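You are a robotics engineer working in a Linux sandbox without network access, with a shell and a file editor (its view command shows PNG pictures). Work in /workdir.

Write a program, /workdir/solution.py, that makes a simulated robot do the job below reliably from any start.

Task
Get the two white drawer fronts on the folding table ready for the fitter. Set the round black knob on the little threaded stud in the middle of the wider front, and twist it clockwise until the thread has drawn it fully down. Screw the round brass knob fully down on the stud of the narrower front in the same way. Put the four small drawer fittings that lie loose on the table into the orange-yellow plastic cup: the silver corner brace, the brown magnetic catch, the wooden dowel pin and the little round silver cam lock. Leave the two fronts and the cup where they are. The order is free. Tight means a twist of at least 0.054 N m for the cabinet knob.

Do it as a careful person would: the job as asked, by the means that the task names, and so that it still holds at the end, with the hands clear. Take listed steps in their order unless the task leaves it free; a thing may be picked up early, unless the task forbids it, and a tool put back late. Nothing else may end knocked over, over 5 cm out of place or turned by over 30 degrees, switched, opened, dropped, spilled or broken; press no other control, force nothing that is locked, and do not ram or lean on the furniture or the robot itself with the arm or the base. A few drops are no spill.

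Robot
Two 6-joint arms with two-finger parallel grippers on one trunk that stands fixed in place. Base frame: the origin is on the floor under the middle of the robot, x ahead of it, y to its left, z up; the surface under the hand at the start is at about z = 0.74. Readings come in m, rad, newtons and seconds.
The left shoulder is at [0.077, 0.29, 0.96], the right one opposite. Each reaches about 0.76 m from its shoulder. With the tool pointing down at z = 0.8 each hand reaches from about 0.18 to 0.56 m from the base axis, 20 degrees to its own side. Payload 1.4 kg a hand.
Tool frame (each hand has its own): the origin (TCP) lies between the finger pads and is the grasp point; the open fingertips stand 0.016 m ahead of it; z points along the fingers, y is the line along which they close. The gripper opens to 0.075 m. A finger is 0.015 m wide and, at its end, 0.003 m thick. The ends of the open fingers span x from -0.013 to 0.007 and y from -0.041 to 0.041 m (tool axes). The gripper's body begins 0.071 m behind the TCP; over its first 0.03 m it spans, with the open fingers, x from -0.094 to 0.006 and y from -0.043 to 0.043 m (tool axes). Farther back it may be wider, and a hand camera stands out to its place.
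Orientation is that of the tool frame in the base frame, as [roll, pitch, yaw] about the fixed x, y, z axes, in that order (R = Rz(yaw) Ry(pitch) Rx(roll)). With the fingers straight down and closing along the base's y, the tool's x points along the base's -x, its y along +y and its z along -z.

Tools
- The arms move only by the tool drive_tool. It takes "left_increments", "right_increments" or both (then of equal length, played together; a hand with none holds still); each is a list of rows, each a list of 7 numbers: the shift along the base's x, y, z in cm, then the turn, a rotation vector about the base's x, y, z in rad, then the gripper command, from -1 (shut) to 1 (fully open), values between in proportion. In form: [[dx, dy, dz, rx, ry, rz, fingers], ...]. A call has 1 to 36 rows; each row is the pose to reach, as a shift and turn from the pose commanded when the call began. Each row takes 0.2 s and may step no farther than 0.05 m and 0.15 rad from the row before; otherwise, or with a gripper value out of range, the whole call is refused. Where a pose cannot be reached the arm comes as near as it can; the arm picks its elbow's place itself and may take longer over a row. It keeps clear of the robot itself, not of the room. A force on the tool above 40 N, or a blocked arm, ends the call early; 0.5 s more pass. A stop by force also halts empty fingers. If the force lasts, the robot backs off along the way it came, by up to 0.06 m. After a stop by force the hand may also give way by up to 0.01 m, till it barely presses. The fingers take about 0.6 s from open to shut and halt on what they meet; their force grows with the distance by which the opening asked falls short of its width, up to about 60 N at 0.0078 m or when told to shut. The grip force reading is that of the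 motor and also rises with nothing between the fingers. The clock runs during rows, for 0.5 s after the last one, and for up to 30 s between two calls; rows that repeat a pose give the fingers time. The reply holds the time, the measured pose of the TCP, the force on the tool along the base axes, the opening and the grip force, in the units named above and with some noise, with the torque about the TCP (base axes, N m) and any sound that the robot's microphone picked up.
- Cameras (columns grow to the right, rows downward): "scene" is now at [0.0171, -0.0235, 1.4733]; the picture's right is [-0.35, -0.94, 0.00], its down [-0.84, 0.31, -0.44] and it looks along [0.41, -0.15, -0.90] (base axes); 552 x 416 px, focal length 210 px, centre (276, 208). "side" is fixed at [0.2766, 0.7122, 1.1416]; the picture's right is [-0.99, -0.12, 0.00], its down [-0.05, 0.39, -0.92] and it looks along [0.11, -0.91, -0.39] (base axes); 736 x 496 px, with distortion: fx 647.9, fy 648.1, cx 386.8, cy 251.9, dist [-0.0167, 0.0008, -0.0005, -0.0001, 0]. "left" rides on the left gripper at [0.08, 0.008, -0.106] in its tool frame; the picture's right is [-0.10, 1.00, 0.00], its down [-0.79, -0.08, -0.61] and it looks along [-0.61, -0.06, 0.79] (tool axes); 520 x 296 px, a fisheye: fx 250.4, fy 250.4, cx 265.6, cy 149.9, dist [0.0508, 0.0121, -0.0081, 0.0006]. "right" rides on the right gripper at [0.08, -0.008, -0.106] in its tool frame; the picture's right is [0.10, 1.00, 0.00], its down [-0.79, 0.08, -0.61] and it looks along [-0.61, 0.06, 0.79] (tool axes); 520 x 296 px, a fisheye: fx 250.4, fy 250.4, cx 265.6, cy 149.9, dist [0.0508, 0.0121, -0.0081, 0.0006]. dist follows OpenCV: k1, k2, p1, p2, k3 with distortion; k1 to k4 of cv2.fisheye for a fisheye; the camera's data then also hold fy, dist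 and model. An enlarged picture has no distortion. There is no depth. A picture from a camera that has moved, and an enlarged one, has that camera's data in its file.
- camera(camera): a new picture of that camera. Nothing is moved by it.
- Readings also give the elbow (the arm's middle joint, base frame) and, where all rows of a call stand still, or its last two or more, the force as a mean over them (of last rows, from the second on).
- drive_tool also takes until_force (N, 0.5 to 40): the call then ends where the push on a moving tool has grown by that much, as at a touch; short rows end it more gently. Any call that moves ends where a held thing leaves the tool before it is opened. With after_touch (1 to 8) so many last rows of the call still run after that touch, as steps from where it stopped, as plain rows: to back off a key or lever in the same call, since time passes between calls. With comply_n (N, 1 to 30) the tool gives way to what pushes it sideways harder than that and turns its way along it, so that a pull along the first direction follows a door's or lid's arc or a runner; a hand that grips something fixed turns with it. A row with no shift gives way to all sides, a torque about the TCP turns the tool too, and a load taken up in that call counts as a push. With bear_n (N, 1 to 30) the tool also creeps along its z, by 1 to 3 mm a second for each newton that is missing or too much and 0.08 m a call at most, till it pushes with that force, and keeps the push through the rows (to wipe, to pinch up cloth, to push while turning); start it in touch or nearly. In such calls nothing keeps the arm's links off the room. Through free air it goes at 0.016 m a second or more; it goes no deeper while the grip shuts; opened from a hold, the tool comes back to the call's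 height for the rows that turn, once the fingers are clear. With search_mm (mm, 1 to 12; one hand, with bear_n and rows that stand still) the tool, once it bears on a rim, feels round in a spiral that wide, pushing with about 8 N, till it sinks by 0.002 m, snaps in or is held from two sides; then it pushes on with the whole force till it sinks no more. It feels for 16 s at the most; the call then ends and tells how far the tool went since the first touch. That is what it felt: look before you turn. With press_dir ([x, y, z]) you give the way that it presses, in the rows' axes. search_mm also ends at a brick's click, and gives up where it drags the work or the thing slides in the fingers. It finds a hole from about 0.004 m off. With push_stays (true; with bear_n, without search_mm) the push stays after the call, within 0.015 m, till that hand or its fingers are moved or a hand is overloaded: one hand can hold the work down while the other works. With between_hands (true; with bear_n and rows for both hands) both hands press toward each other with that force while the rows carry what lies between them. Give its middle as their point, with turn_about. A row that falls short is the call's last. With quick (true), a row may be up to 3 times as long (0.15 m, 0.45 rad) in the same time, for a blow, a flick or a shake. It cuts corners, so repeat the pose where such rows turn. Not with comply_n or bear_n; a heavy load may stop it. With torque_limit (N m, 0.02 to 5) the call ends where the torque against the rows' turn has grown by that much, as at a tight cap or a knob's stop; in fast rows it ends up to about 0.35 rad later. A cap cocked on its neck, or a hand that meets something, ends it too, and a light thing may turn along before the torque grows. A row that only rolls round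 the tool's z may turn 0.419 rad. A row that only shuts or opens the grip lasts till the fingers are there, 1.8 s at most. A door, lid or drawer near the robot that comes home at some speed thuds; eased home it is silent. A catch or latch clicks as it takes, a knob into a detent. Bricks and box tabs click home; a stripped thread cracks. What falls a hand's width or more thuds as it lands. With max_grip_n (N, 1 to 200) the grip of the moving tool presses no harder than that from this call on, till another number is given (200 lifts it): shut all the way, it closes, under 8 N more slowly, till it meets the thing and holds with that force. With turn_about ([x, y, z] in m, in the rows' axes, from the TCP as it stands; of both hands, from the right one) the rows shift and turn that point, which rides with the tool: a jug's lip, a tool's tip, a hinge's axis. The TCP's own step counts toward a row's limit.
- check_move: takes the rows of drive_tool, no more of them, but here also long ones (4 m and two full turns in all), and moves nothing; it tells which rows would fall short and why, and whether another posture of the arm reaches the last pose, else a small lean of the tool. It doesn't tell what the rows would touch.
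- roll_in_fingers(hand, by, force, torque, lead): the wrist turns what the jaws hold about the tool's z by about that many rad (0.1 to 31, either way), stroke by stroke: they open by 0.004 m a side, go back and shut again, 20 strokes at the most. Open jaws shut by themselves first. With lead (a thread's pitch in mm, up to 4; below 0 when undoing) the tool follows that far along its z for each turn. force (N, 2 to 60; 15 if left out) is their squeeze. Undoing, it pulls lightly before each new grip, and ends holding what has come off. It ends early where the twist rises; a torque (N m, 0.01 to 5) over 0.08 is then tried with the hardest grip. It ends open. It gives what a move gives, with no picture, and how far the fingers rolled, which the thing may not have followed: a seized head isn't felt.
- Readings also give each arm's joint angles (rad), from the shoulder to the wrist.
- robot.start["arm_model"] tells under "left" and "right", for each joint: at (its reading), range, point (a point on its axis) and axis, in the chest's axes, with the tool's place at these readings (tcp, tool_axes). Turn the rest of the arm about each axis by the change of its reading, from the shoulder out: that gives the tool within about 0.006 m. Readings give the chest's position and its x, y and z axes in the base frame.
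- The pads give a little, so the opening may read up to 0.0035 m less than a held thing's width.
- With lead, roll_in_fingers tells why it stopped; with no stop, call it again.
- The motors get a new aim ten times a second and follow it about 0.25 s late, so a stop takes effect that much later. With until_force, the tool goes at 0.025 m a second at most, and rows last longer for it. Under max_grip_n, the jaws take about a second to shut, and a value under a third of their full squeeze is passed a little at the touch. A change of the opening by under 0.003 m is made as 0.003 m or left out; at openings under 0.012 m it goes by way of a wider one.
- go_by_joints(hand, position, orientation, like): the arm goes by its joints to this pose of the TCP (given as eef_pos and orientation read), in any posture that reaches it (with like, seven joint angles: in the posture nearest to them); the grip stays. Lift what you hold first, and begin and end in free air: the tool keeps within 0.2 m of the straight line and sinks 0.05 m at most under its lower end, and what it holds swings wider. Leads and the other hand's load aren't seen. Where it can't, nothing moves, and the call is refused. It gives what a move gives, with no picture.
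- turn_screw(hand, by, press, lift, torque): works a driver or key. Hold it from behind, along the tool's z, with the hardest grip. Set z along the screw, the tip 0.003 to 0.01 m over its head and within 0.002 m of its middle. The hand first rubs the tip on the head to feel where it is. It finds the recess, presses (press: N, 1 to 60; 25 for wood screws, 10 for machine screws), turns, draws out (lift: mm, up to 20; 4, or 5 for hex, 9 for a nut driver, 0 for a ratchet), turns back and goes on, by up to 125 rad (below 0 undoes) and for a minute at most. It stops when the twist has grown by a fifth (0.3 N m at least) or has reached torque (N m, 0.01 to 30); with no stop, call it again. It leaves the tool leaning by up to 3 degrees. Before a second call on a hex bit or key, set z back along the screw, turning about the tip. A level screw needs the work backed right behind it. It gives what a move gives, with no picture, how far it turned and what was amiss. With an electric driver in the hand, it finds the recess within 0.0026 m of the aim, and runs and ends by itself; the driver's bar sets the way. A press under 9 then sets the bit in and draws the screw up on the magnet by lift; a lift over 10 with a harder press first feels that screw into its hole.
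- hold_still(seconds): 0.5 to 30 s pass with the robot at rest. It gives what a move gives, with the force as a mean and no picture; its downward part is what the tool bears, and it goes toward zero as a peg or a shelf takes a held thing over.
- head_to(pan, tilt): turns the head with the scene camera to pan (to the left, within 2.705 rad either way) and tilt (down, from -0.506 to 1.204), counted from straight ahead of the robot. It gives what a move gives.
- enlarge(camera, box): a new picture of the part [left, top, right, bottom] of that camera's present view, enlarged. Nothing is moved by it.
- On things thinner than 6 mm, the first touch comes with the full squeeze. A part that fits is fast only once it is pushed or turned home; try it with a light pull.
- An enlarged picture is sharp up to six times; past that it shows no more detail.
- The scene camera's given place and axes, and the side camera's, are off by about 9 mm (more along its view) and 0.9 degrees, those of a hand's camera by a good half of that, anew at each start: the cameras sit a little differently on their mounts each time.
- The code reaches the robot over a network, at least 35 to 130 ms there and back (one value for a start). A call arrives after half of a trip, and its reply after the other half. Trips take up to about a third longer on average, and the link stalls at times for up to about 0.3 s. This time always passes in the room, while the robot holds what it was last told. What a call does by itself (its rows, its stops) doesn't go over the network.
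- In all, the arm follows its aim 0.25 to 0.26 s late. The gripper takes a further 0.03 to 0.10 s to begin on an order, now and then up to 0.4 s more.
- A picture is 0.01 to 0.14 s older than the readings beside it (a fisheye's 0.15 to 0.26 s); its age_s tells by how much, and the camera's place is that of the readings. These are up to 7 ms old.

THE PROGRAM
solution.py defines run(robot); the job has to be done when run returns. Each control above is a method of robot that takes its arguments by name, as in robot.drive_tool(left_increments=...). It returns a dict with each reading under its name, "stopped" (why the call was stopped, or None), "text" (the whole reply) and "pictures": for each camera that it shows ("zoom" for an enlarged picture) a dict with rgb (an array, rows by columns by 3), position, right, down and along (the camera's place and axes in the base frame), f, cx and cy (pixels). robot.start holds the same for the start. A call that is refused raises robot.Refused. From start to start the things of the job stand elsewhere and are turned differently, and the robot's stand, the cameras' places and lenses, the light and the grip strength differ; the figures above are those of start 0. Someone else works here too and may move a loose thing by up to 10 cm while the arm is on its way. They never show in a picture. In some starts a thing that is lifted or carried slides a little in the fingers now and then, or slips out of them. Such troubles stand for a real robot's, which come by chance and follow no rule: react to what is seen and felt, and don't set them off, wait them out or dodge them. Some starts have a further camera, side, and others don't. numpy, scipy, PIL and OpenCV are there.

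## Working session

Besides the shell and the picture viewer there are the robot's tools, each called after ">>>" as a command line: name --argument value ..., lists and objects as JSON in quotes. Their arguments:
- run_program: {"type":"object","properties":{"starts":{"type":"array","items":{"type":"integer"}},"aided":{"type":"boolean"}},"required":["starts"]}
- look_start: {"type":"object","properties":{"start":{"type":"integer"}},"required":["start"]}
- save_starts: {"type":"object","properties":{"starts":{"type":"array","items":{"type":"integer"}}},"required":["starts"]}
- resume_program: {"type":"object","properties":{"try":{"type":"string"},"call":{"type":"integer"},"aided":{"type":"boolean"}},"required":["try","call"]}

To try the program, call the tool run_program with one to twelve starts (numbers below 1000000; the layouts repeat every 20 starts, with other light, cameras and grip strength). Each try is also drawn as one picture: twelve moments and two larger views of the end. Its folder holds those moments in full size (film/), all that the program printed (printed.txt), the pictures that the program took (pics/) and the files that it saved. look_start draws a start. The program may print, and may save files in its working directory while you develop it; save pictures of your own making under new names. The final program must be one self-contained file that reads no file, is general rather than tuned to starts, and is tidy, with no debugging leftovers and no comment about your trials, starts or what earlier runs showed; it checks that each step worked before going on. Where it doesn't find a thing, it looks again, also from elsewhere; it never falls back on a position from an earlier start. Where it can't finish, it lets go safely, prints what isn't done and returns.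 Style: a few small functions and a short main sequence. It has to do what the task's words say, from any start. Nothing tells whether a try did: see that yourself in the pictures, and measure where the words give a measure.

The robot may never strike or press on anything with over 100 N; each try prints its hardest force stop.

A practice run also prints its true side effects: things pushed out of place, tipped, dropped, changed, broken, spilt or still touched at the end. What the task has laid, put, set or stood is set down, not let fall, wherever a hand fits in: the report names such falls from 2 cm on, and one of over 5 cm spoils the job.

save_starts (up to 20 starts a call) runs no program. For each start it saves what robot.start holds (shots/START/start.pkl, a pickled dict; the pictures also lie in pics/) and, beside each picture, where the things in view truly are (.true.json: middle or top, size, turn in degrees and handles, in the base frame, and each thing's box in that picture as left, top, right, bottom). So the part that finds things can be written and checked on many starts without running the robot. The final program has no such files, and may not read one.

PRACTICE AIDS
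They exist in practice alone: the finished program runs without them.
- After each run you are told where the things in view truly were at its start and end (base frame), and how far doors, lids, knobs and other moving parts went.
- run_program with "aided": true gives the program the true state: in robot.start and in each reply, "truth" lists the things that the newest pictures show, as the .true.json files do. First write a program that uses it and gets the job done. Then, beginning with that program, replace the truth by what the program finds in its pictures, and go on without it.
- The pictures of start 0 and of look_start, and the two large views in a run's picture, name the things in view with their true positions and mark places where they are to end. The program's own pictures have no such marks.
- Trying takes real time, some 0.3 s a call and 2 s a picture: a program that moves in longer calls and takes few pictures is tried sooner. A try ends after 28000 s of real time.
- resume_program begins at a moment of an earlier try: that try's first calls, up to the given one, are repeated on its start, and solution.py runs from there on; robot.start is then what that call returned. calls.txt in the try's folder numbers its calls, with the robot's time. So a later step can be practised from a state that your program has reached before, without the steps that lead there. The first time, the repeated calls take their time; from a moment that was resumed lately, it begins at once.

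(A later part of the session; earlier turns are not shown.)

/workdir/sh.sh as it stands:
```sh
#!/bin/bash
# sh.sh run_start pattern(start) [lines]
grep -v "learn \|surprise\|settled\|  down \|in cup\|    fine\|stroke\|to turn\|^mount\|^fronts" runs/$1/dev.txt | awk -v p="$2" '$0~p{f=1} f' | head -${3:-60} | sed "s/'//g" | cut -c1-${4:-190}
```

View /tmp/m.png

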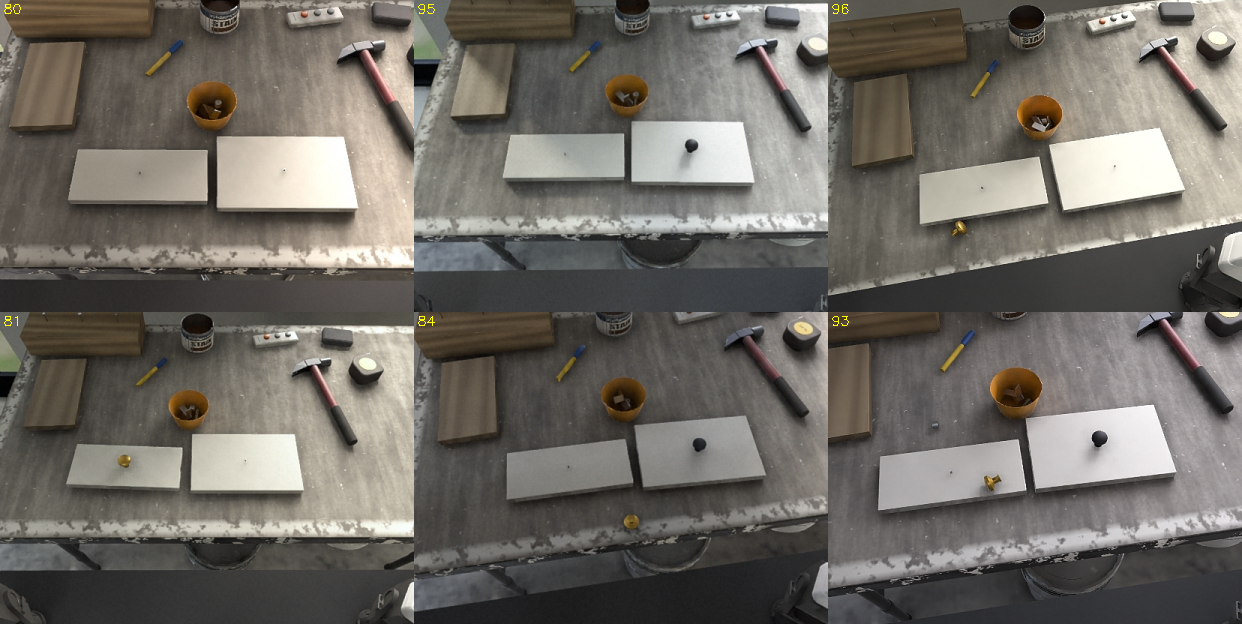

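```bash
cd /workdir && ./sh.sh 016_start93 "TROUBLE cam lock drop" 900 170 | grep -v "found \(cup\|dowel\|catch\)" | grep -v "round black\|round cup\|spot cup\|release\|gap\|in hand\|over \[\|pressed\|turned" | awk '/^==/{n=$2} !(n=="black" && /spot black|gripped/ && c++>14)' | grep -v "^   #" | head -130
```

```text
TROUBLE cam lock dropped for practice 0.038 85
  found cam lock [(0.53, 577, 121, 740, 102, t90, *), (0.51, 579, 122, 740, 100), (0.31, 253, 27, 740, 90, t90), (0.31, 244, 258, 740, 240, t90)]
  found brace [(0.65, 591, -248, 740, 0, *), (0.61, 384, -83, 759, 275), (0.49, 523, -76, 759, -1), (0.39, 567, -185, 740, 264)]
  found black knob [(0.84, 320, -148, 740, 0, *), (0.26, 560, -251, 740, 0), (0.25, 238, 210, 740, 0), (0.23, 234, -165, 740, 0)]
  found brass knob [(0.85, 320, 32, 740, 0, *), (0.23, 611, -41, 740, 0), (0.23, 612, -41, 740, 0), (0.19, 634, -103, 740, 0)]
== cam lock 95 299 158.2
  grasp left [575.2 127.5 756.5] z [  6.8 -32.1] y [56.  11.9  0. ] 38.0 tilt 90.0
   spot cam lock 0.37 [  6.5 -12.3] 95.5
TROUBLE cam lock the cam lock is not where it was 118
  found cam lock [(np.float64(0.55), 576, 122, 740, 94, *), (0.43, 570, -248, 740, 248, t90), (np.float64(0.41), 575, 121, 740, 102, t90), (0.36, 571, -248, 740, 126)]
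  found brace [(0.65, 590, -248, 740, 0, *), (0.51, 521, -76, 759, -2), (0.46, 567, -185, 740, 262), (0.41, 589, 124, 740, 1)]
  found black knob [(0.8, 318, -148, 740, 0, *), (0.27, 571, -247, 740, 0), (0.25, 236, 240, 740, 0), (0.25, 564, -167, 740, 0)]
  found brass knob [(0.83, 318, 32, 740, 0, *), (0.26, 608, -41, 740, 0), (0.26, 609, -41, 740, 0), (0.21, 636, -104, 740, 0)]
== catch 128 414 238.8
  grasp right [ 584.8 -178.1  757.1] z [19.5  1.4] y [-4.  57.2  0. ] 42.0 tilt 0.0
   spot catch 0.77 [ 2.6 -3.5] 1.2
   spot catch 0.76 [-0.1  0.5] -0.0
  touch 4.2 lean 20.0 off [-6.4 -0.7 -0.1]
  gripped # 166 t 325.4 tcp [ 582.9 -184.4  762.7] z [19.6 -0.4] j6 0.23 F [-4.  -0.6  0. ] T [ 0.02 -0.03  0.01] w 0.0153 20.8
== brace 191 561 362.1
  grasp right [ 574.1 -248.1  757. ] z [14.8  0. ] y [ 0.  57.3  0. ] 42.0 tilt 0.0
   spot brace 0.65 [ 1.8 -4.3] 0.0
   spot brace 0.74 [-1.4  0.3] 0.0
  touch 2.1 lean 15.0 off [ 0.9  0.9 -0.2]
  gripped # 203 t 379.6 tcp [ 572.7 -253.   759.4] z [14.3 -0.1] j6 0.098 F [3.6 1.1 3.2] T [-0.04  0.14 -0.05] w 0.0157 22.4
TROUBLE brace dropped for practice 0.067 207
  found cam lock [(np.float64(0.51), 578, 122, 740, 94, *), (0.35, 574, -248, 740, 163, t90), (np.float64(0.35), 576, 124, 740, 92, t90), (0.29, 252, 28, 740, 86, t90)]
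  found brace [(0.58, 590, -249, 740, 1, *), (0.38, 579, -246, 740, 0, t90), (0.36, 522, -76, 759, -1), (0.36, 521, -85, 759, 268, t90)]
  found black knob [(0.83, 319, -148, 740, 0, *), (0.29, 240, -171, 740, 0), (0.27, 228, -90, 740, 0), (0.26, 199, -183, 740, 0)]
  found brass knob [(0.87, 319, 32, 740, 0, *), (0.28, 626, -63, 740, 0), (0.27, 625, -63, 740, 0), (0.18, 632, -101, 740, 0)]
== brace 217 688 396.7
  grasp right [ 574.5 -249.3  757. ] z [14.8  0.3] y [-1.2 57.3  0. ] 42.0 tilt 0.0
   spot brace 0.68 [ 1.1 -3.3] -1.2
   spot brace 0.74 [0. 0.] -0.0
  touch 3.2 lean 15.0 off [-5.3 -2.2 -0.2]
  gripped # 251 t 484.8 tcp [ 569.5 -253.2  760.9] z [14.8  0.2] j6 0.089 F [ 3.1  0.8 -0.3] T [-0.05 -0.02 -0.01] w 0.0157 22.4
== black knob 276 835 522.0
  grasp right [ 319.4 -147.6  770. ] z [0. 0.] y [-29.   49.4   0. ] 60.0 tilt 0.0
   spot black knob 0.94 [-0.6  0.9] 0.0
   spot black knob 0.91 [-0.5 -0.4] 0.0
   spot black knob 0.86 [ 0.4 -1.7] 0.0
  gripped # 294 t 550.6 tcp [ 318.3 -148.4  767.3] z [-0.4  0.2] j6 0.002 F [1.3 0.4 0.5] T [-0.07  0.05  0.  ] w 0.0308 23.6
TROUBLE black knob dropped for practice 0.037 298
  found cam lock [(np.float64(0.51), 579, 122, 740, 100, *), (np.float64(0.45), 581, 123, 740, 188, t90), (0.33, 253, 84, 740, 92, t90), (0.32, 245, 259, 740, 240, t90)]
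  found brace [(0.44, 362, -246, 740, 20), (0.36, 524, -76, 759, -1), (0.34, 410, 222, 759, 178), (0.24, 227, 232, 740, 236)]
  found black knob [(0.57, 352, -248, 740, 198, t68, *), (0.57, 353, -248, 740, 198, t68), (0.4, 350, -243, 740, 0), (0.4, 350, -243, 740, 0)]
  found brass knob [(0.87, 320, 33, 740, 0, *), (0.24, 574, -50, 740, 0), (0.19, 609, -37, 740, 0), (0.18, 634, -100, 740, 0)]
== black knob 308 966 566.9
  grasp right [ 350.  -240.7  757.6] z [  5.4 -16.1] y [-54.3 -18.2   0. ] 58.0 tilt 68.0
   spot black knob 0.59 [-0.4 -2.3] 195.5
   spot black knob 0.59 [0. 0.] 197.0
TROUBLE black knob the fingertips do not get down beside it 340
  found cam lock [(np.float64(0.54), 576, 122, 740, 94, *), (np.float64(0.43), 575, 122, 740, 102, t90), (0.31, 252, 0, 740, 90, t90), (0.31, 404, -42, 740, 3, t90)]
  found brace [(0.39, 586, 124, 740, 4), (0.35, 528, -76, 759, -1), (0.34, 390, -87, 759, 276), (0.31, 366, -214, 740, 57)]
  found black knob [(np.float64(0.5), 353, -248, 740, 196, t68, *), (np.float64(0.5), 352, -248, 740, 197, t68), (np.float64(0.41), 348, -242, 740, 0), (0.35, 243, -369, 
  found brass knob [(0.85, 319, 32, 740, 0, *), (0.22, 607, -37, 740, 0), (0.22, 608, -38, 740, 0), (0.19, 623, -96, 740, 0)]
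== brass knob 350 1122 660.6
  grasp left [318.8  32.3 770. ] z [0. 0.] y [41.2 39.8  0. ] 60.0 tilt 0.0
   spot brass knob 0.85 [ 1.1 -0.6] 0.0
   spot brass knob 0.85 [ 0.7 -1.8] 0.0
   round brass knob [-0.7  0.9  1.9] [ 0.  -0.1] 0.92
   spot brass knob 0.81 [ 0. -0.] 0.0
   round brass knob [-0.2 -0.1 -0. ] [-0.  0.] 0.91
  gripped # 383 t 743.4 tcp [318.9  32.7 768.4] z [-0.6  0.1] j6 -0.007 F [-0.7  0.1  1.5] T [ 0.05 -0.08 -0.02] w 0.0306 21.7
TROUBLE brass knob dropped for practice 0.038 387
  found cam lock [(np.float64(0.55), 576, 123, 740, 94, *), (np.float64(0.46), 579, 124, 740, 188, t90), (0.33, 495, 226, 759, 182, t90), (0.31, 251, 99, 740, 95, t90)]
  found brace [(0.33, 528, -74, 759, 0), (0.32, 393, 217, 740, 288), (0.3, 364, -212, 740, 60), (0.3, 272, -318, 740, 268)]
  found black knob [(np.float64(0.5), 352, -246, 740, 198, t68, *), (np.float64(0.41), 348, -241, 740, 0), (np.float64(0.35), 347, -229, 740, 8, t102), (0.33, 371, -128, 
  found brass knob [(0.85, 357, -10, 740, 0, *), (0.85, 357, -10, 740, 0), (0.85, 357, -10, 740, 0), (0.84, 357, -10, 740, 0)]
== brass knob 397 1328 760.7
  grasp left [356.7 -10.  770. ] z [0. 0.] y [11.8 56.1  0. ] 60.0 tilt 0.0
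   spot brass knob 0.66 [2.1 1. ] 0.0
   spot brass knob 0.59 [ 1.  -0.9] 0.0
   round brass knob [-0.6 -0.9 -1.8] [ 20.2 -13.4] 0.64
   spot brass knob 0.42 [-5.1 -5.7] 0.0
   round brass knob [ 0.2 -1.9 -3.3] [ 21.9 -21.9] 0.7
  gripped # 435 t 855.5 tcp [366.9  -1.6 773. ] z [-0.6 -0.4] j6 0.515 F [-0.6 -0.1  3.8] T [-0.02  0.01  0.01] w 0.0146 20.8
TROUBLE brass knob it is not in the fingers 435
  found cam lock [(np.float64(0.5), 578, 122, 740, 106, *), (np.float64(0.37), 576, 122, 740, 103, t90), (0.33, 252, -220, 740, 90, t90), (0.32, 354, -258, 740, 100)]
  found brace [(0.45, 360, -243, 740, 3), (0.44, 360, -244, 740, 185), (0.34, 391, -87, 759, 274), (0.34, 408, 222, 759, 178)]
  found black knob [(np.float64(0.51), 352, -247, 740, 197, t68, *), (np.float64(0.51), 352, -248, 740, 198, t68), (np.float64(0.41), 348, -242, 740, 0), (0.33, 244, -206
  found brass knob [(np.float64(0.84), 366, -1, 740, 0, t180, *), (np.float64(0.83), 366, -1, 740, 0, t180), (np.float64(0.83), 366, -1, 740, 0, t180), (np.float64(0.68),
== cam lock 445 1521 865.4
  grasp left [573.3 124.  757. ] z [22.9 -7.9] y [18.6 54.2  0. ] 41.0 tilt 0.0
   spot cam lock 0.25 [ 5.6 -0.5] 92.0
TROUBLE cam lock the cam lock is not where it was 468
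  found cam lock [(np.float64(0.41), 575, 122, 740, 102, t90), (np.float64(0.4), 577, 122, 740, 100), (0.33, 354, -258, 740, 98), (0.32, 251, -84, 740, 93, t90)]
  found brace [(0.39, 365, -244, 740, 179), (0.37, 528, -76, 759, 0), (0.35, 407, 223, 759, 183), (0.33, 390, -87, 759, 275)]
  found black knob [(np.float64(0.51), 352, -248, 740, 196, t68, *), (np.float64(0.5), 352, -248, 740, 198, t68), (np.float64(0.4), 348, -242, 740, 0), (0.33, 378, 121, 7
  found brass knob [(np.float64(0.84), 365, -1, 740, 0, t180, *), (np.float64(0.83), 365, -1, 740, 0, t180), (np.float64(0.71), 358, -1, 740, 0), (np.float64(0.71), 358, 
  found cam lock [(0.43, 546, -67, 740, 113, t90), (0.42, 506, 231, 740, 183, t90), (0.41, 544, -64, 740, 127, t90), (0.3, 597, 254, 740, 183, t90)]
  found cam lock [(0.5, 399, 210, 759, 275, t90, *), (0.44, 388, 214, 740, 92, t90), (0.43, 389, 239, 740, 92, t90), (0.42, 388, 123, 740, 94, t90)]
== cam lock 523 1767 1052.5
  grasp left [398.5 211.1 775. ] z [0. 0.] y [57.1  5.   0. ] 38.0 tilt 90.0
   spot cam lock 0.62 [-4.5 14.5] 270.5
   spot cam lock 0.57 [1.8 2.2] 269.0
  touch -0.3 lean 0.0 off [ 1.3  0.1 -0.1]
  gripped # 537 t 1083.8 tcp [396.4 227.7 774.6] z [0.  0.1] j6 -1.246 F [-0.4 -0.4  4.3] T [0.02 0.09 0.01] w 0.0 20.1
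TROUBLE cam lock it is not in the fingers 537
  found cam lock [(np.float64(0.43), 575, 122, 740, 102, t90, *), (np.float64(0.41), 576, 122, 740, 88), (0.35, 251, -83, 740, 93, t90), (0.32, 354, -258, 740, 108)]
  found brace [(0.39, 589, 124, 740, 0), (0.37, 395, -329, 759, 275), (0.36, 528, -76, 759, 0), (0.35, 408, 224, 759, 183)]
  found black knob [(np.float64(0.52), 352, -248, 740, 196, t68, *), (np.float64(0.52), 352, -248, 740, 196, t68), (np.float64(0.39), 348, -242, 740, 0), (0.33, 376, -332
  found brass knob [(np.float64(0.84), 366, -1, 740, 0, t180, *), (np.float64(0.84), 365, -1, 740, 0, t180), (np.float64(0.71), 358, -1, 740, 0), (np.float64(0.71), 358, 
== black knob 547 1876 1092.5
  grasp right [ 349.8 -240.5  757.6] z [  4.8 -16.2] y [-54.9 -16.3   0. ] 46.0 tilt 68.0
   spot black knob 0.63 [-1.7 -2.8] 199.5
   spot black knob 0.63 [0.3 2.3] 198.0
  touch 0.1 lean 17.2 off [ 1.   0.3 -0.1]
  gripped # 579 t 1177.2 tcp [ 347.5 -240.9  757.8] z [  5.4 -16.7] j6 -1.354 F [-2.6 -0.6  5.1] T [0.08 0.   0.02] w 0.0308 20.4
  landing [ 434.4 -141.6  758.5] 0.0 z [40.9 17.3]
  landed # 592 [(cabine, [0.437, -0.144, 0.773], -80.0, 0, 0.759)]
  grasp right [ 434.4 -141.6  788.5] z [0. 0.] y [-22.3  52.8   0. ] 60.0 tilt 0.0
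   spot black knob 0.98 [1.8 0.4] 112.9
   spot black knob 0.95 [-0.  -1.2] 112.9
   spot black knob 0.92 [ 0.3 -0.5] 0.0
  gripped # 604 t 1216.1 tcp [ 434.6 -143.1  787.7] z [-0.5 -0.2] j6 0.0 F [-1.2 -0.4  2.1] T [ 0.01 -0.06  0.  ] w 0.0308 23.1
  swings [ 1.8 -1.8]
  stud [ 470.3 -211.6  759.6] # 612 [(deep d, [0.47, -0.212, 0.749], 91.0, 0, 0.74), (cabine, [0.471, -0.21, 0.807], 13.0, 1, 0.792)]
   spot stud 0.5 [-0.6  0.3] 0.0
   spot black knob 0.52 [-0.9  2.5] 0.0
   spot black knob 0.51 [-1.4  2.2] 0.0
== brass knob 692 2236 1383.7
  grasp right [356.7  -1.  756.1] z [36.9  0. ] y [ 0.  57.3  0. ] 58.0 tilt 180.0
   spot brass knob 0.74 [4.9 1.8] 0.0
   spot brass knob 0.64 [ 1.7 -1.4] 0.0
  touch 2.3 lean 40.1 off [-3.6  1.4  0. ]
  gripped # 709 t 1410.2 tcp [359.6  -0.7 757.9] z [37.1  0. ] j6 0.815 F [-0.7  0.1  2.4] T [-0.05  0.03  0.02] w 0.0308 20.8
  landing [429.8  22.3 760.1] 102.0 z [-16.5  31.1]
  landed # 723 [(cabine, [0.429, 0.019, 0.776], 89.0, 102, 0.756)]
  grasp left [427.   27.5 774.7] z [ 21.  -39.7] y [50.6 26.8  0. ] 58.0 tilt 102.0
```

```bash
cd /workdir && wc -l src/* && ls runs | tail -20
```

```text
  207 src/a_core.py
  250 src/b_arm.py
  253 src/c_see.py
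  183 src/d_plan.py
   33 src/dev_data.py
   28 src/dev_drop.py
   11 src/dev_drop2.py
   32 src/dev_knob.py
   25 src/dev_knob2.py
   31 src/dev_log.py
   18 src/dev_settle.py
  431 src/e_job.py
 1502 total
012_start79
013_start0
013_start10
013_start15
013_start16
013_start2
013_start3
013_start5
013_start7
014_start64
014_start72
015_start64
016_start80
016_start81
016_start84
016_start87
016_start91
016_start93
016_start95
016_start96
```

```bash
cd /workdir && cat src/a_core.py src/b_arm.py
```

```text
"""Put four drawer fittings into the cup and screw two knobs onto their drawer fronts."""
import copy
from collections import Counter
from contextlib import suppress
from dataclasses import dataclass, replace
from functools import lru_cache
from itertools import product

import cv2
import numpy as np
from scipy import ndimage
from scipy.optimize import least_squares
from scipy.spatial.transform import Rotation

TABLE = 0.74
FACE = TABLE + 0.019                       # top of a drawer front
SIZES = {"wide front": (0.28, 0.17, 0.019), "narrow front": (0.28, 0.12, 0.019), "cup": (0.108, 0.108, 0.061),
         "black knob": (0.032, 0.032, 0.029), "brass knob": (0.032, 0.032, 0.029),
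         "catch": (0.044, 0.016, 0.013), "dowel": (0.04, 0.0095, 0.01), "cam lock": (0.015, 0.015, 0.012),
         "brace": (0.04, 0.016, 0.024), "stud": (0.004, 0.004, 0.008), "stand": (0.32, 0.9, 0.128)}
FITTINGS = ("dowel", "cam lock", "catch", "brace")
FRONT_OF = {"black knob": "wide front", "brass knob": "narrow front"}
CUP_FLOOR_RADIUS = 0.037
BEVELS = np.array([0.0018, 0.0018, 0.0003])  # by how much a front's flat face is smaller than the front
UP = np.array([0.0, 0.0, 1.0])
DOWN = np.diag([-1.0, 1.0, -1.0])          # tool axes with the fingers straight down
FULL_OPENING = 0.075
TIP = np.array([0.006, 0.0, 0.016])        # the fingertips' corner on the camera's side (tool frame)
WIDE_BOX = [80, 0, 440, 230]               # parts of a hand camera's view
LOOK_BOX = [156, 0, 376, 200]
NEAR_BOX = [186, 50, 346, 210]
TIPS_BOX = [166, 30, 366, 230]


class Trouble(Exception):
    """A step did not work."""


# ---------------------------------------------------------------- geometry

def turn(vector):
    return cv2.Rodrigues(np.array(vector, float))[0]


def turn_vector(matrix):
    return Rotation.from_matrix(matrix).as_rotvec()


def norm(vectors):
    return np.linalg.norm(vectors, axis=-1)


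def unit(vectors):
    return vectors / norm(vectors)[..., None]


def at_height(point, z):
    return np.array([point[0], point[1], z])


def twist_about(pivot, point):
    """Shift and turn at a point for small turns about the base axes through a pivot."""
    return np.vstack([np.cross(np.eye(3), point - pivot).T, np.eye(3)])


class View:
    """An enlarged (pinhole) picture with the pose of its camera."""

    def __init__(self, picture):
        self.rgb = picture["rgb"].astype(np.float32)
        self.free = np.ones(self.rgb.shape[:2], np.uint8)      # not hidden by the hand
        self.f = picture["f"]
        self.centre = np.array([picture["cx"], picture["cy"]]) - 0.5
        self.place = np.array(picture["position"], float)
        self.axes = turn(turn_vector(np.column_stack([picture[k] for k in ("right", "down", "along")])))

    def nudge(self, twist):
        self.place, self.axes = self.place + twist[:3], turn(twist[3:]) @ self.axes

    def pixels(self, points, twist=np.zeros(6)):
        local = (points - self.place - twist[:3]) @ turn(twist[3:]) @ self.axes
        return local[..., :2] / np.maximum(local[..., 2:], 1e-3) * self.f + self.centre

    def on_level(self, pixels, z):
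        rays = np.insert((np.asarray(pixels) - self.centre) / self.f, 2, 1.0, axis=-1) @ self.axes.T
        return self.place + rays * (z - self.place[2]) / rays[..., 2:]


def sample(image, pixels):
    return ndimage.map_coordinates(image, [pixels[..., 1], pixels[..., 0]], order=1, output=np.float32)


def peak_offsets(response, offsets):
    """Where each row of a response peaks, to a fraction of a step, and how high."""
    rows, k = np.arange(len(response)), response[:, 1:-1].argmax(1) + 1
    before, top, after = (response[rows, k + i] for i in (-1, 0, 1))
    fraction = np.clip(0.5 * (before - after) / np.minimum(before - 2 * top + after, -1e-9), -1, 1)
    return offsets[k] + fraction * (offsets[1] - offsets[0]), top


# ---------------------------------------------------------------- the fronts as landmarks

@dataclass
class Thing:
    """Something on the table: the middle of its underside, the direction of its length and its tilt about that."""
    name: str
    place: np.ndarray
    yaw: float = 0.0
    tilt: float = 0.0

    @property
    def size(self):
        return abs(turn([self.tilt, 0, 0])) @ SIZES[self.name]

    @property
    def round(self):
        return np.isclose(*self.size[:2])

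    def shifted(self, change):
        return Thing(self.name, self.place + [change[0], change[1], 0], self.yaw + change[2])

    def to_world(self, points):
        return points @ turn(self.yaw * UP).T + self.place

    def overlaps(self, other):
        if other.name == "cup":
            return norm((self.place - other.place)[:2]) < CUP_FLOOR_RADIUS + 0.005
        return other.distance(self.place + self.size * UP / 2) < 0.004

    def distance(self, points):
        """From points to the thing's box, or to the cup's wall."""
        local = (points - self.place) @ turn(self.yaw * UP)
        if self.name != "cup":
            return norm(np.maximum(abs(local - self.size * UP / 2) - self.size / 2, 0))
        wall = np.array([self.size[0] / 2 - CUP_FLOOR_RADIUS, self.size[2]])
        section = np.stack([norm(local[..., :2]) - CUP_FLOOR_RADIUS, local[..., 2]], -1)
        return norm(section - np.clip(section @ wall / (wall @ wall), 0, 1)[..., None] * wall)


def rim(fronts):
    """Points along the edges of the fronts' faces, and the edges' directions (anticlockwise)."""
    unit_corners = np.array([[-0.5, -0.5, 1], [0.5, -0.5, 1], [0.5, 0.5, 1], [-0.5, 0.5, 1]])
    corners = np.array([front.to_world(unit_corners * (front.size - BEVELS)) for front in fronts])
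    sides = (np.roll(corners, -1, 1) - corners).reshape(-1, 1, 3)
    points = corners.reshape(-1, 1, 3) + np.linspace(0.04, 0.96, 40)[:, None] * sides
    return points.reshape(-1, 3), np.repeat(unit(sides[:, 0]), 40, 0)


def white_edges(view, points, directions, reach, twist):
    """Where the white face ends near these rim points: pixels, outward normals and which were seen."""
    pixels = view.pixels(points, twist)
    along = unit(view.pixels(points + 1e-3 * directions, twist) - pixels)
    normals = np.column_stack([-along[:, 1], along[:, 0]])
    offsets = np.arange(-reach - 3, reach + 3.1, 0.5)
    lines = pixels[:, None] + offsets[:, None] * normals[:, None]
    white = sample(view.rgb.min(2), lines)
    free = ndimage.minimum_filter1d(sample(view.free, lines), 13, axis=1) > 0.99
    drop = -ndimage.gaussian_filter1d(white, 1.6, axis=1, order=1) * free
    shifts, heights = peak_offsets((drop * white / (white.max(1)[:, None] + 1) ** 2)[:, 5:-5], offsets[5:-5])
    return pixels + shifts[:, None] * normals, normals, (heights > 0.012) & free[:, len(offsets) // 2]


def fit_fronts(view, fronts, camera_play, front_play, reach=36):
    """Move the camera and the fronts, each within its play (m, rad), till the edges agree with the picture.

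    Gives the camera's twist, its covariance and the fronts as moved."""
    spread = np.concatenate([np.repeat(camera_play, 3), np.tile(np.repeat(front_play, [2, 1]), len(fronts))])
    changes = np.zeros(len(spread))

    def moved(trial):
        return [front.shifted(change) for front, change in zip(fronts, trial[6:].reshape(-1, 3))]

    def misfit(trial):
        gaps = ((view.pixels(rim(moved(trial))[0], trial[:6]) - edges) * normals).sum(1)
        return np.append(gaps[seen], trial / spread)

    for search in np.geomspace(reach, 3, 6):
        edges, normals, seen = white_edges(view, *rim(moved(changes)), search, changes[:6])
        fit = least_squares(misfit, changes, loss="cauchy", f_scale=max(search / 6, 0.7), x_scale=spread, xtol=1e-4)
        changes = fit.x
    in_sight = (sample(view.free, view.pixels(rim(moved(changes))[0], changes[:6])) > 0.99).sum()
    if (abs(fit.fun[:seen.sum()]) < 1.2).sum() < max(0.65 * in_sight, 20):
        raise Trouble("the front's edges are not where they were")
    return changes[:6], np.linalg.inv(fit.jac.T @ fit.jac + np.diag(spread ** -2.0))[:6, :6], moved(changes)


def fingertip_pixels(view, expected):
    """The two dark fingertips against a white front, near where they are expected."""
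    grey, tips = view.rgb.mean(2), []
    across = unit(expected[1] - expected[0])
    ahead = np.array([across[1], -across[0]])
    steps = np.arange(-80, 80, 0.25)
    for guess in expected:
        grid = guess + steps[:, None, None] * ahead + steps[None, :, None] * across
        patch = sample(grey, np.clip(grid, 0, len(grey) - 1))
        dark, light = np.percentile(patch, [1, 75])
        labels, _ = ndimage.label(patch < (dark + light) / 2)
        if dark > 0.6 * light or not labels[0].any():
            raise Trouble("the fingertips do not stand out")
        finger = labels == np.bincount(labels[0][labels[0] > 0]).argmax()
        end = np.nonzero(finger.any(1))[0].max()
        if not 30 < end < len(steps) - 5 or finger[end - 20].sum() > 100:
            raise Trouble("the fingertips do not stand out")
        tips.append(guess + steps[end] * ahead + steps[finger[end - 20]].mean() * across)
    return np.array(tips)


# ---------------------------------------------------------------- an arm

HOME_ANGLES = np.array([0.3, 0.7, 0.0, 1.5, 0.8, 1.57, 0.0])
STICK = np.array([0.0025, 0.01, 0.0, 0.0048, 0.003, 0.005, 0.005])     # each joint's lag under its friction
# The errors of the readings: joint offsets, shift and turn of the foot, turn of the camera.
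DOUBT = np.diag(np.repeat([0.025, 0.04, 0.02, 0.006, 0.005], [4, 3, 3, 3, 3]) ** 2)
CRUISE = TABLE + 0.125
HOVER = 0.08                               # height above a grasp from which the hand camera looks
CUP_ENTRY = 0.07
LONGEST_SPAN = 0.508
LEANS = (-0.7, 0.9)                        # within these the gripper and its camera stay clear of the table
KNOB_GRIP = 0.03                           # the TCP above the foot of a held knob
KNOB_WIDTH, KNOB_OPENING = 0.032, 0.052
RELEASE_ROOM = 0.01
GRIP_FORCE = 25
TRIES = 6                                  # for each thing
PRESS = 0.004                              # lowering the aim by this presses with about 2 N
FINE_TURN = 0.06
MOST_TORQUE = 0.45
LOOSE = (0.015, 0.1)                       # the play (m, rad) of a front that may have been pushed
STUD_HEIGHT = 0.008
LEAD = 0.004 / (2 * np.pi)                 # the thread draws the knob down by this for each radian


def eased(steps):
    """Shares of a way that is so many full steps long, begun and ended gently."""
    speeds = np.array([0.5, *np.ones(int(steps)), 0.55, 0.3, 0.12] if steps > 0.3 else [0.6, 0.4, 0])
    return np.cumsum(speeds) / speeds.sum()


class Arm:
    """One arm. Poses are true ones: the readings plus the errors learnt from the hand camera."""

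    def __init__(self, robot, side):
        self.robot, self.side, self.reading = robot, side, robot.start
        self.model = {key: np.array(value, float) for key, value in robot.start["arm_model"][side].items()}
        self.model["axis"] /= np.maximum(norm(self.model["axis"]), 0.5)[:, None]
        self.model["tool_axes"] = turn(turn_vector(self.model["tool_axes"].T))
        self.chest = np.array(robot.start["chest position"])
        self.foot = self.chest + self.model["point"][0]
        self.opening = FULL_OPENING
        self.load = None                   # the grasp with which it has taken something
        self.knows_mount = self.calibrated = False
        self.lead = np.zeros(7)            # how far each joint's aim lies ahead of it
        self.mount = np.zeros(3)           # shift of the camera on the hand (tool frame)
        self.errors, self.doubt = np.zeros(len(DOUBT)), DOUBT

    def read(self, name):
        return np.array(self.reading[f"{self.side}_{name}"], float)

    def kinematics(self, angles):
        """Tool position, tool axes and Jacobian at these joint angles."""
        axes, origin, hinges, pivots = np.eye(3), self.chest, [], []
        for hinge, pivot, change in zip(self.model["axis"], self.model["point"], angles - self.model["at"]):
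            hinges.append(axes @ hinge)
            pivots.append(axes @ pivot + origin)
            axes = axes @ turn(hinge * change)
            origin = pivots[-1] - axes @ pivot
        tcp = axes @ self.model["tcp"] + origin
        return tcp, axes @ self.model["tool_axes"], np.hstack([np.cross(hinges, tcp - pivots), hinges]).T

    def error_map(self, tcp, axes, jacobian, point, camera=False):
        """How the errors shift and turn a point of the hand."""
        joints = np.vstack([jacobian[:3] + np.cross(jacobian[3:].T, point - tcp).T, jacobian[3:]])
        on_mount = twist_about(tcp + axes @ TIP, point) @ axes
        return np.hstack([joints, np.eye(6, 3), twist_about(self.foot, point), camera * on_mount])

    def errors_at(self, point, camera=False):
        return self.error_map(*self.kinematics(self.read("joint angles")), point, camera)

    def pose(self):
        tcp = self.read("eef_pos")
        twist = self.errors_at(tcp) @ self.errors
        return tcp + twist[:3], turn(twist[3:]) @ Rotation.from_euler("xyz", self.read("orientation")).as_matrix()

    def angles_for(self, tcp, axes, start=None, spare=0.0):
        """Joint angles that reach a pose, with this share of room to spare; None if there are none."""
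        room = np.array([0.05, 0.05, 0.0, 0.36, 0.02, 0.05, 0.03]) + spare * np.array([1, 1, 0, 2, 1, 1, 1]) / 10
        low, high = self.model["range"][:, 0] + room, self.model["range"][:, 1] - room
        angles, weights = HOME_ANGLES if start is None else start, np.repeat([1.0, 0.2], 3)
        for _ in range(16):
            at, now, jacobian = self.kinematics(angles)
            twist = self.error_map(at, now, jacobian, at) @ self.errors
            miss = np.append(tcp - at - twist[:3], turn_vector(turn(-twist[3:]) @ axes @ now.T)) * weights
            if norm(miss) < 1e-4:
                return angles
            jacobian = jacobian * weights[:, None]
            step = jacobian.T @ np.linalg.solve(jacobian @ jacobian.T + 2e-5 * np.eye(6), miss)
            angles = np.clip(angles + np.clip(step, -0.6, 0.6), low, high)
        return None

    def span(self, tcp, axes):
        """From the shoulder to the wrist's first joint."""
        wrist = tcp + axes @ [-0.044, 0, -0.2405] - self.foot
        return np.hypot(norm(wrist[..., :2]) - 0.02, wrist[..., 2] - 0.041)

    def path_through(self, poses):
        path = [self.read("joint angles")]
        for tcp, axes in poses:
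            path.append(self.angles_for(tcp, axes, path[-1]))
            if path[-1] is None:
                raise Trouble("out of reach")
        return path[1:]

    def drive(self, twists, **options):
        """Play shifts and turns, counted from the present aim. Gives why the call was stopped, or None."""
        grip = 2 * self.opening / FULL_OPENING - 1
        rows = [[*map(float, twist * np.repeat([100, 1], 3)), float(grip)] for twist in twists]
        self.reading = self.robot.drive_tool(**{f"{self.side}_increments": rows}, **options)
        if self.reading["stopped"]:
            self.lead = np.zeros(7)
        return self.reading["stopped"]

    def follow(self, path, **options):
        """Go through joint angles, aiming each joint ahead by what its friction holds it back."""
        for piece in np.array_split(np.array(path), (len(path) - 1) // 36 + 1):
            last = self.read("joint angles")
            tcp, axes, _ = self.kinematics(last + self.lead)
            twists = []
            for angles in piece:
                self.lead = np.clip(self.lead + np.clip(4 * (angles - last), -STICK, STICK), -STICK, STICK)
                at, now, _ = self.kinematics(angles + self.lead)
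                twists.append(np.append(at - tcp, turn_vector(now @ axes.T)))
                last = angles
            if self.drive(twists, **options):
                break
        return self.reading["stopped"]

    def move(self, tcp, axes=None, stride=0.025):
        """Go straight to a pose."""
        at, now = self.pose()
        turning = np.zeros(3) if axes is None else turn_vector(axes @ now.T)
        bend = abs(self.path_through([(tcp, turn(turning) @ now)])[0] - self.read("joint angles")).max()
        shares = eased(max(norm(tcp - at) / stride, norm(turning) / 0.1, bend / 0.1))
        if self.follow(self.path_through([(at + s * (tcp - at), turn(s * turning) @ now) for s in shares])):
            raise Trouble(self.reading["stopped"])

    def bear(self, depth):
        """Lower the aim, so that the soft arm presses on what it touches; below 0 it eases off."""
        self.drive([np.append(-share * depth * UP, [0, 0, 0]) for share in (0.5, 1, 1)])

    def travel(self, tcp, axes):
        """Go by the joints to a pose in free air."""
        start, goal = self.read("joint angles"), self.angles_for(tcp, axes)
        if goal is None:
            raise Trouble("out of reach")
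        speed = np.max([abs(self.kinematics(angles)[2] @ (goal - start)).reshape(2, 3) for angles in (start, goal)], 0)
        if self.follow(start + np.outer(eased((norm(speed) / [0.033, 0.11]).max()), goal - start)):
            raise Trouble(self.reading["stopped"])

    def settle(self, tcp, axes, within=0.0006):
        """Reach a pose closely, each joint arriving the way it turns when the hand sinks.

        Where the joints stick is partly chance, so it tries again and again, and gets less choosy."""
        self.move(tcp, axes)
        goal = self.path_through([(tcp, axes)])[0]
        rising = np.linalg.pinv(self.kinematics(goal)[2])[:, 2]
        back = np.where(rising < -0.15, -1, 1) * (STICK + 0.006) * (STICK > 0)
        for tries in range(9):
            aim = self.read("joint angles") + (goal - self.path_through([self.pose()])[0]) * (0.6 if tries else 1)
            self.follow([aim + share * back for share in (0.6, 1, 1, 0.6, 0.3, 0.1, 0, 0)])
            at, now = self.pose()
            if max(norm((at - tcp) * [1, 1, 0.4]), norm(turn_vector(now @ axes.T)) / 15) < within * (1 + tries / 4):
                break
        log('    settled', tries + 1, mm(at - tcp), mm(turn_vector(now @ axes.T)))  #dev

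    def grip(self, opening, **options):
        self.opening = opening
        self.drive([np.zeros(6)] * 3, **options)
        return float(self.read("width"))

    def look(self, box=WIDE_BOX):
        """A picture from the hand camera, with its true pose and the hand masked out."""
        self.reading = self.robot.hold_still(seconds=0.5)
        view = View(self.robot.enlarge(camera=self.side, box=box)["pictures"]["zoom"])
        tcp, axes = self.pose()
        view.meta = dict(side=self.side, q=self.read('joint angles'), errors=self.errors, mount=self.mount, raw=(view.place, view.axes), pose=(tcp, axes), w=self.read('width'), F=self.read('force'), n=self.robot.n)  #dev
        view.nudge(self.errors_at(view.place, camera=True) @ self.errors + np.append(axes @ self.mount, [0, 0, 0]))
        half = self.read("width") / 2
        finger = np.array([[x, half + y, z] for xs, ys, z in (((0.009, -0.014), (-0.002, 0.006), 0.018),
                                                              ((0.012, -0.1), (-0.004, 0.033), -0.06))
                           for x in xs for y in ys])
        body = np.array([[x, y, z] for x in (0.015, -0.1) for y in (-0.08, 0.08) for z in (-0.06, -0.12)])
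        for solid in (finger, finger * [1, -1, 1], body):
            cv2.fillConvexPoly(view.free, cv2.convexHull(view.pixels(tcp + solid @ axes.T).astype(np.int32)), 0)
        return view

    def learn_mount(self):
        """Find the camera's place on the hand from the open fingertips, seen against a front."""
        view = self.look(TIPS_BOX)
        keep("mount", view, self.robot)  #dev
        tcp, axes = self.pose()
        tips = tcp + (TIP + np.outer([-1, 1], [0, self.read("width") / 2 + 0.0014, 0])) @ axes.T
        seen = fingertip_pixels(view, view.pixels(tips))
        fit = least_squares(lambda shift: (view.pixels(tips - shift) - seen).ravel(), np.zeros(3), x_scale=0.001)
        if norm(fit.x) > 0.028 or abs(fit.fun).max() > 5:
            raise Trouble("the fingertips are not where they should be")
        self.mount = self.mount + axes.T @ fit.x

    def learn_errors(self, front, front_play=(0.001, 0.004), reach=36):
        """Look at a front and update the errors by it (a Kalman step). Gives the front as seen."""
        view = self.look()
        keep('calib', view, self.robot, q=self.read('joint angles'), front=(front.name, front.place, front.yaw))  #dev
        twist, noise, (front,) = fit_fronts(view, [front], (0.03, 0.08), front_play, reach)
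        effect = self.errors_at(view.place, camera=True)
        play = 0.003 ** 2 * effect[:, :7] @ effect[:, :7].T + np.diag(np.repeat([0.0004, 0.002], 3) ** 2)
        weights = np.linalg.inv(effect @ self.doubt @ effect.T + noise + play)
        log('   surprise', round(twist @ weights @ twist, 1))  #dev
        if twist @ weights @ twist > 100:
            raise Trouble("the front is not where it was")
        gain = self.doubt @ effect.T @ weights
        self.errors = self.errors + gain @ twist
        self.doubt = self.doubt - gain @ effect @ self.doubt
        rest = twist - effect @ gain @ twist
        log('   learn', mm(twist[:3]), dg(twist[3:]), 'rest', mm(rest[:3]), dg(rest[3:]))  #dev
        return Thing(front.name, view.place + (front.place - view.place - rest[:3]) @ turn(rest[3:]),
                     front.yaw - rest[5])

    def bearing(self, point):
        return np.arctan2(point[1] - self.foot[1], point[0] - self.foot[0])

    def facing(self, point, swing=0.0, lean=0.0):
        """Tool axes at a point: the fingers lean away from the shoulder and are swung about themselves."""
        return turn(self.bearing(point) * UP) @ turn([0, -lean, 0]) @ turn(swing * UP) @ DOWN

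    def above(self, tcp, axes):
        """The place over a pose, or as near as the arm gets, where the hand is clear of all on the table."""
        places = [at_height(tcp + share * (self.foot - tcp), CRUISE) for share in (0, 0.03, 0.06, 0.1)]
        return next((place for place in places if self.angles_for(place, axes, spare=0.5) is not None), places[-1])

    def view_from_afar(self, point):
        """Go to where the hand camera overlooks the table round a point."""
        towards = at_height(point - self.foot, 0)
        distance = norm(towards)
        tcp = at_height(self.foot + unit(towards) * np.clip(0.86 * distance, 0.25, 0.5), TABLE + 0.17)
        self.travel(tcp, self.facing(point, 0, np.clip(1.7 * (distance - 0.3), 0, 0.6)))

    def rise(self):
        tcp, axes = self.pose()
        if tcp[2] < CRUISE - 0.01:
            self.move(self.above(tcp, axes), axes)

    def park(self):
        """Go up and aside, out of the head camera's view of the table."""
        rest = at_height(self.foot + [0.19, 0.17 * np.sign(self.foot[1]), 0], TABLE + 0.23)
        if norm(self.pose()[0] - rest) > 0.03:
            self.rise()
            self.travel(rest, DOWN)
```

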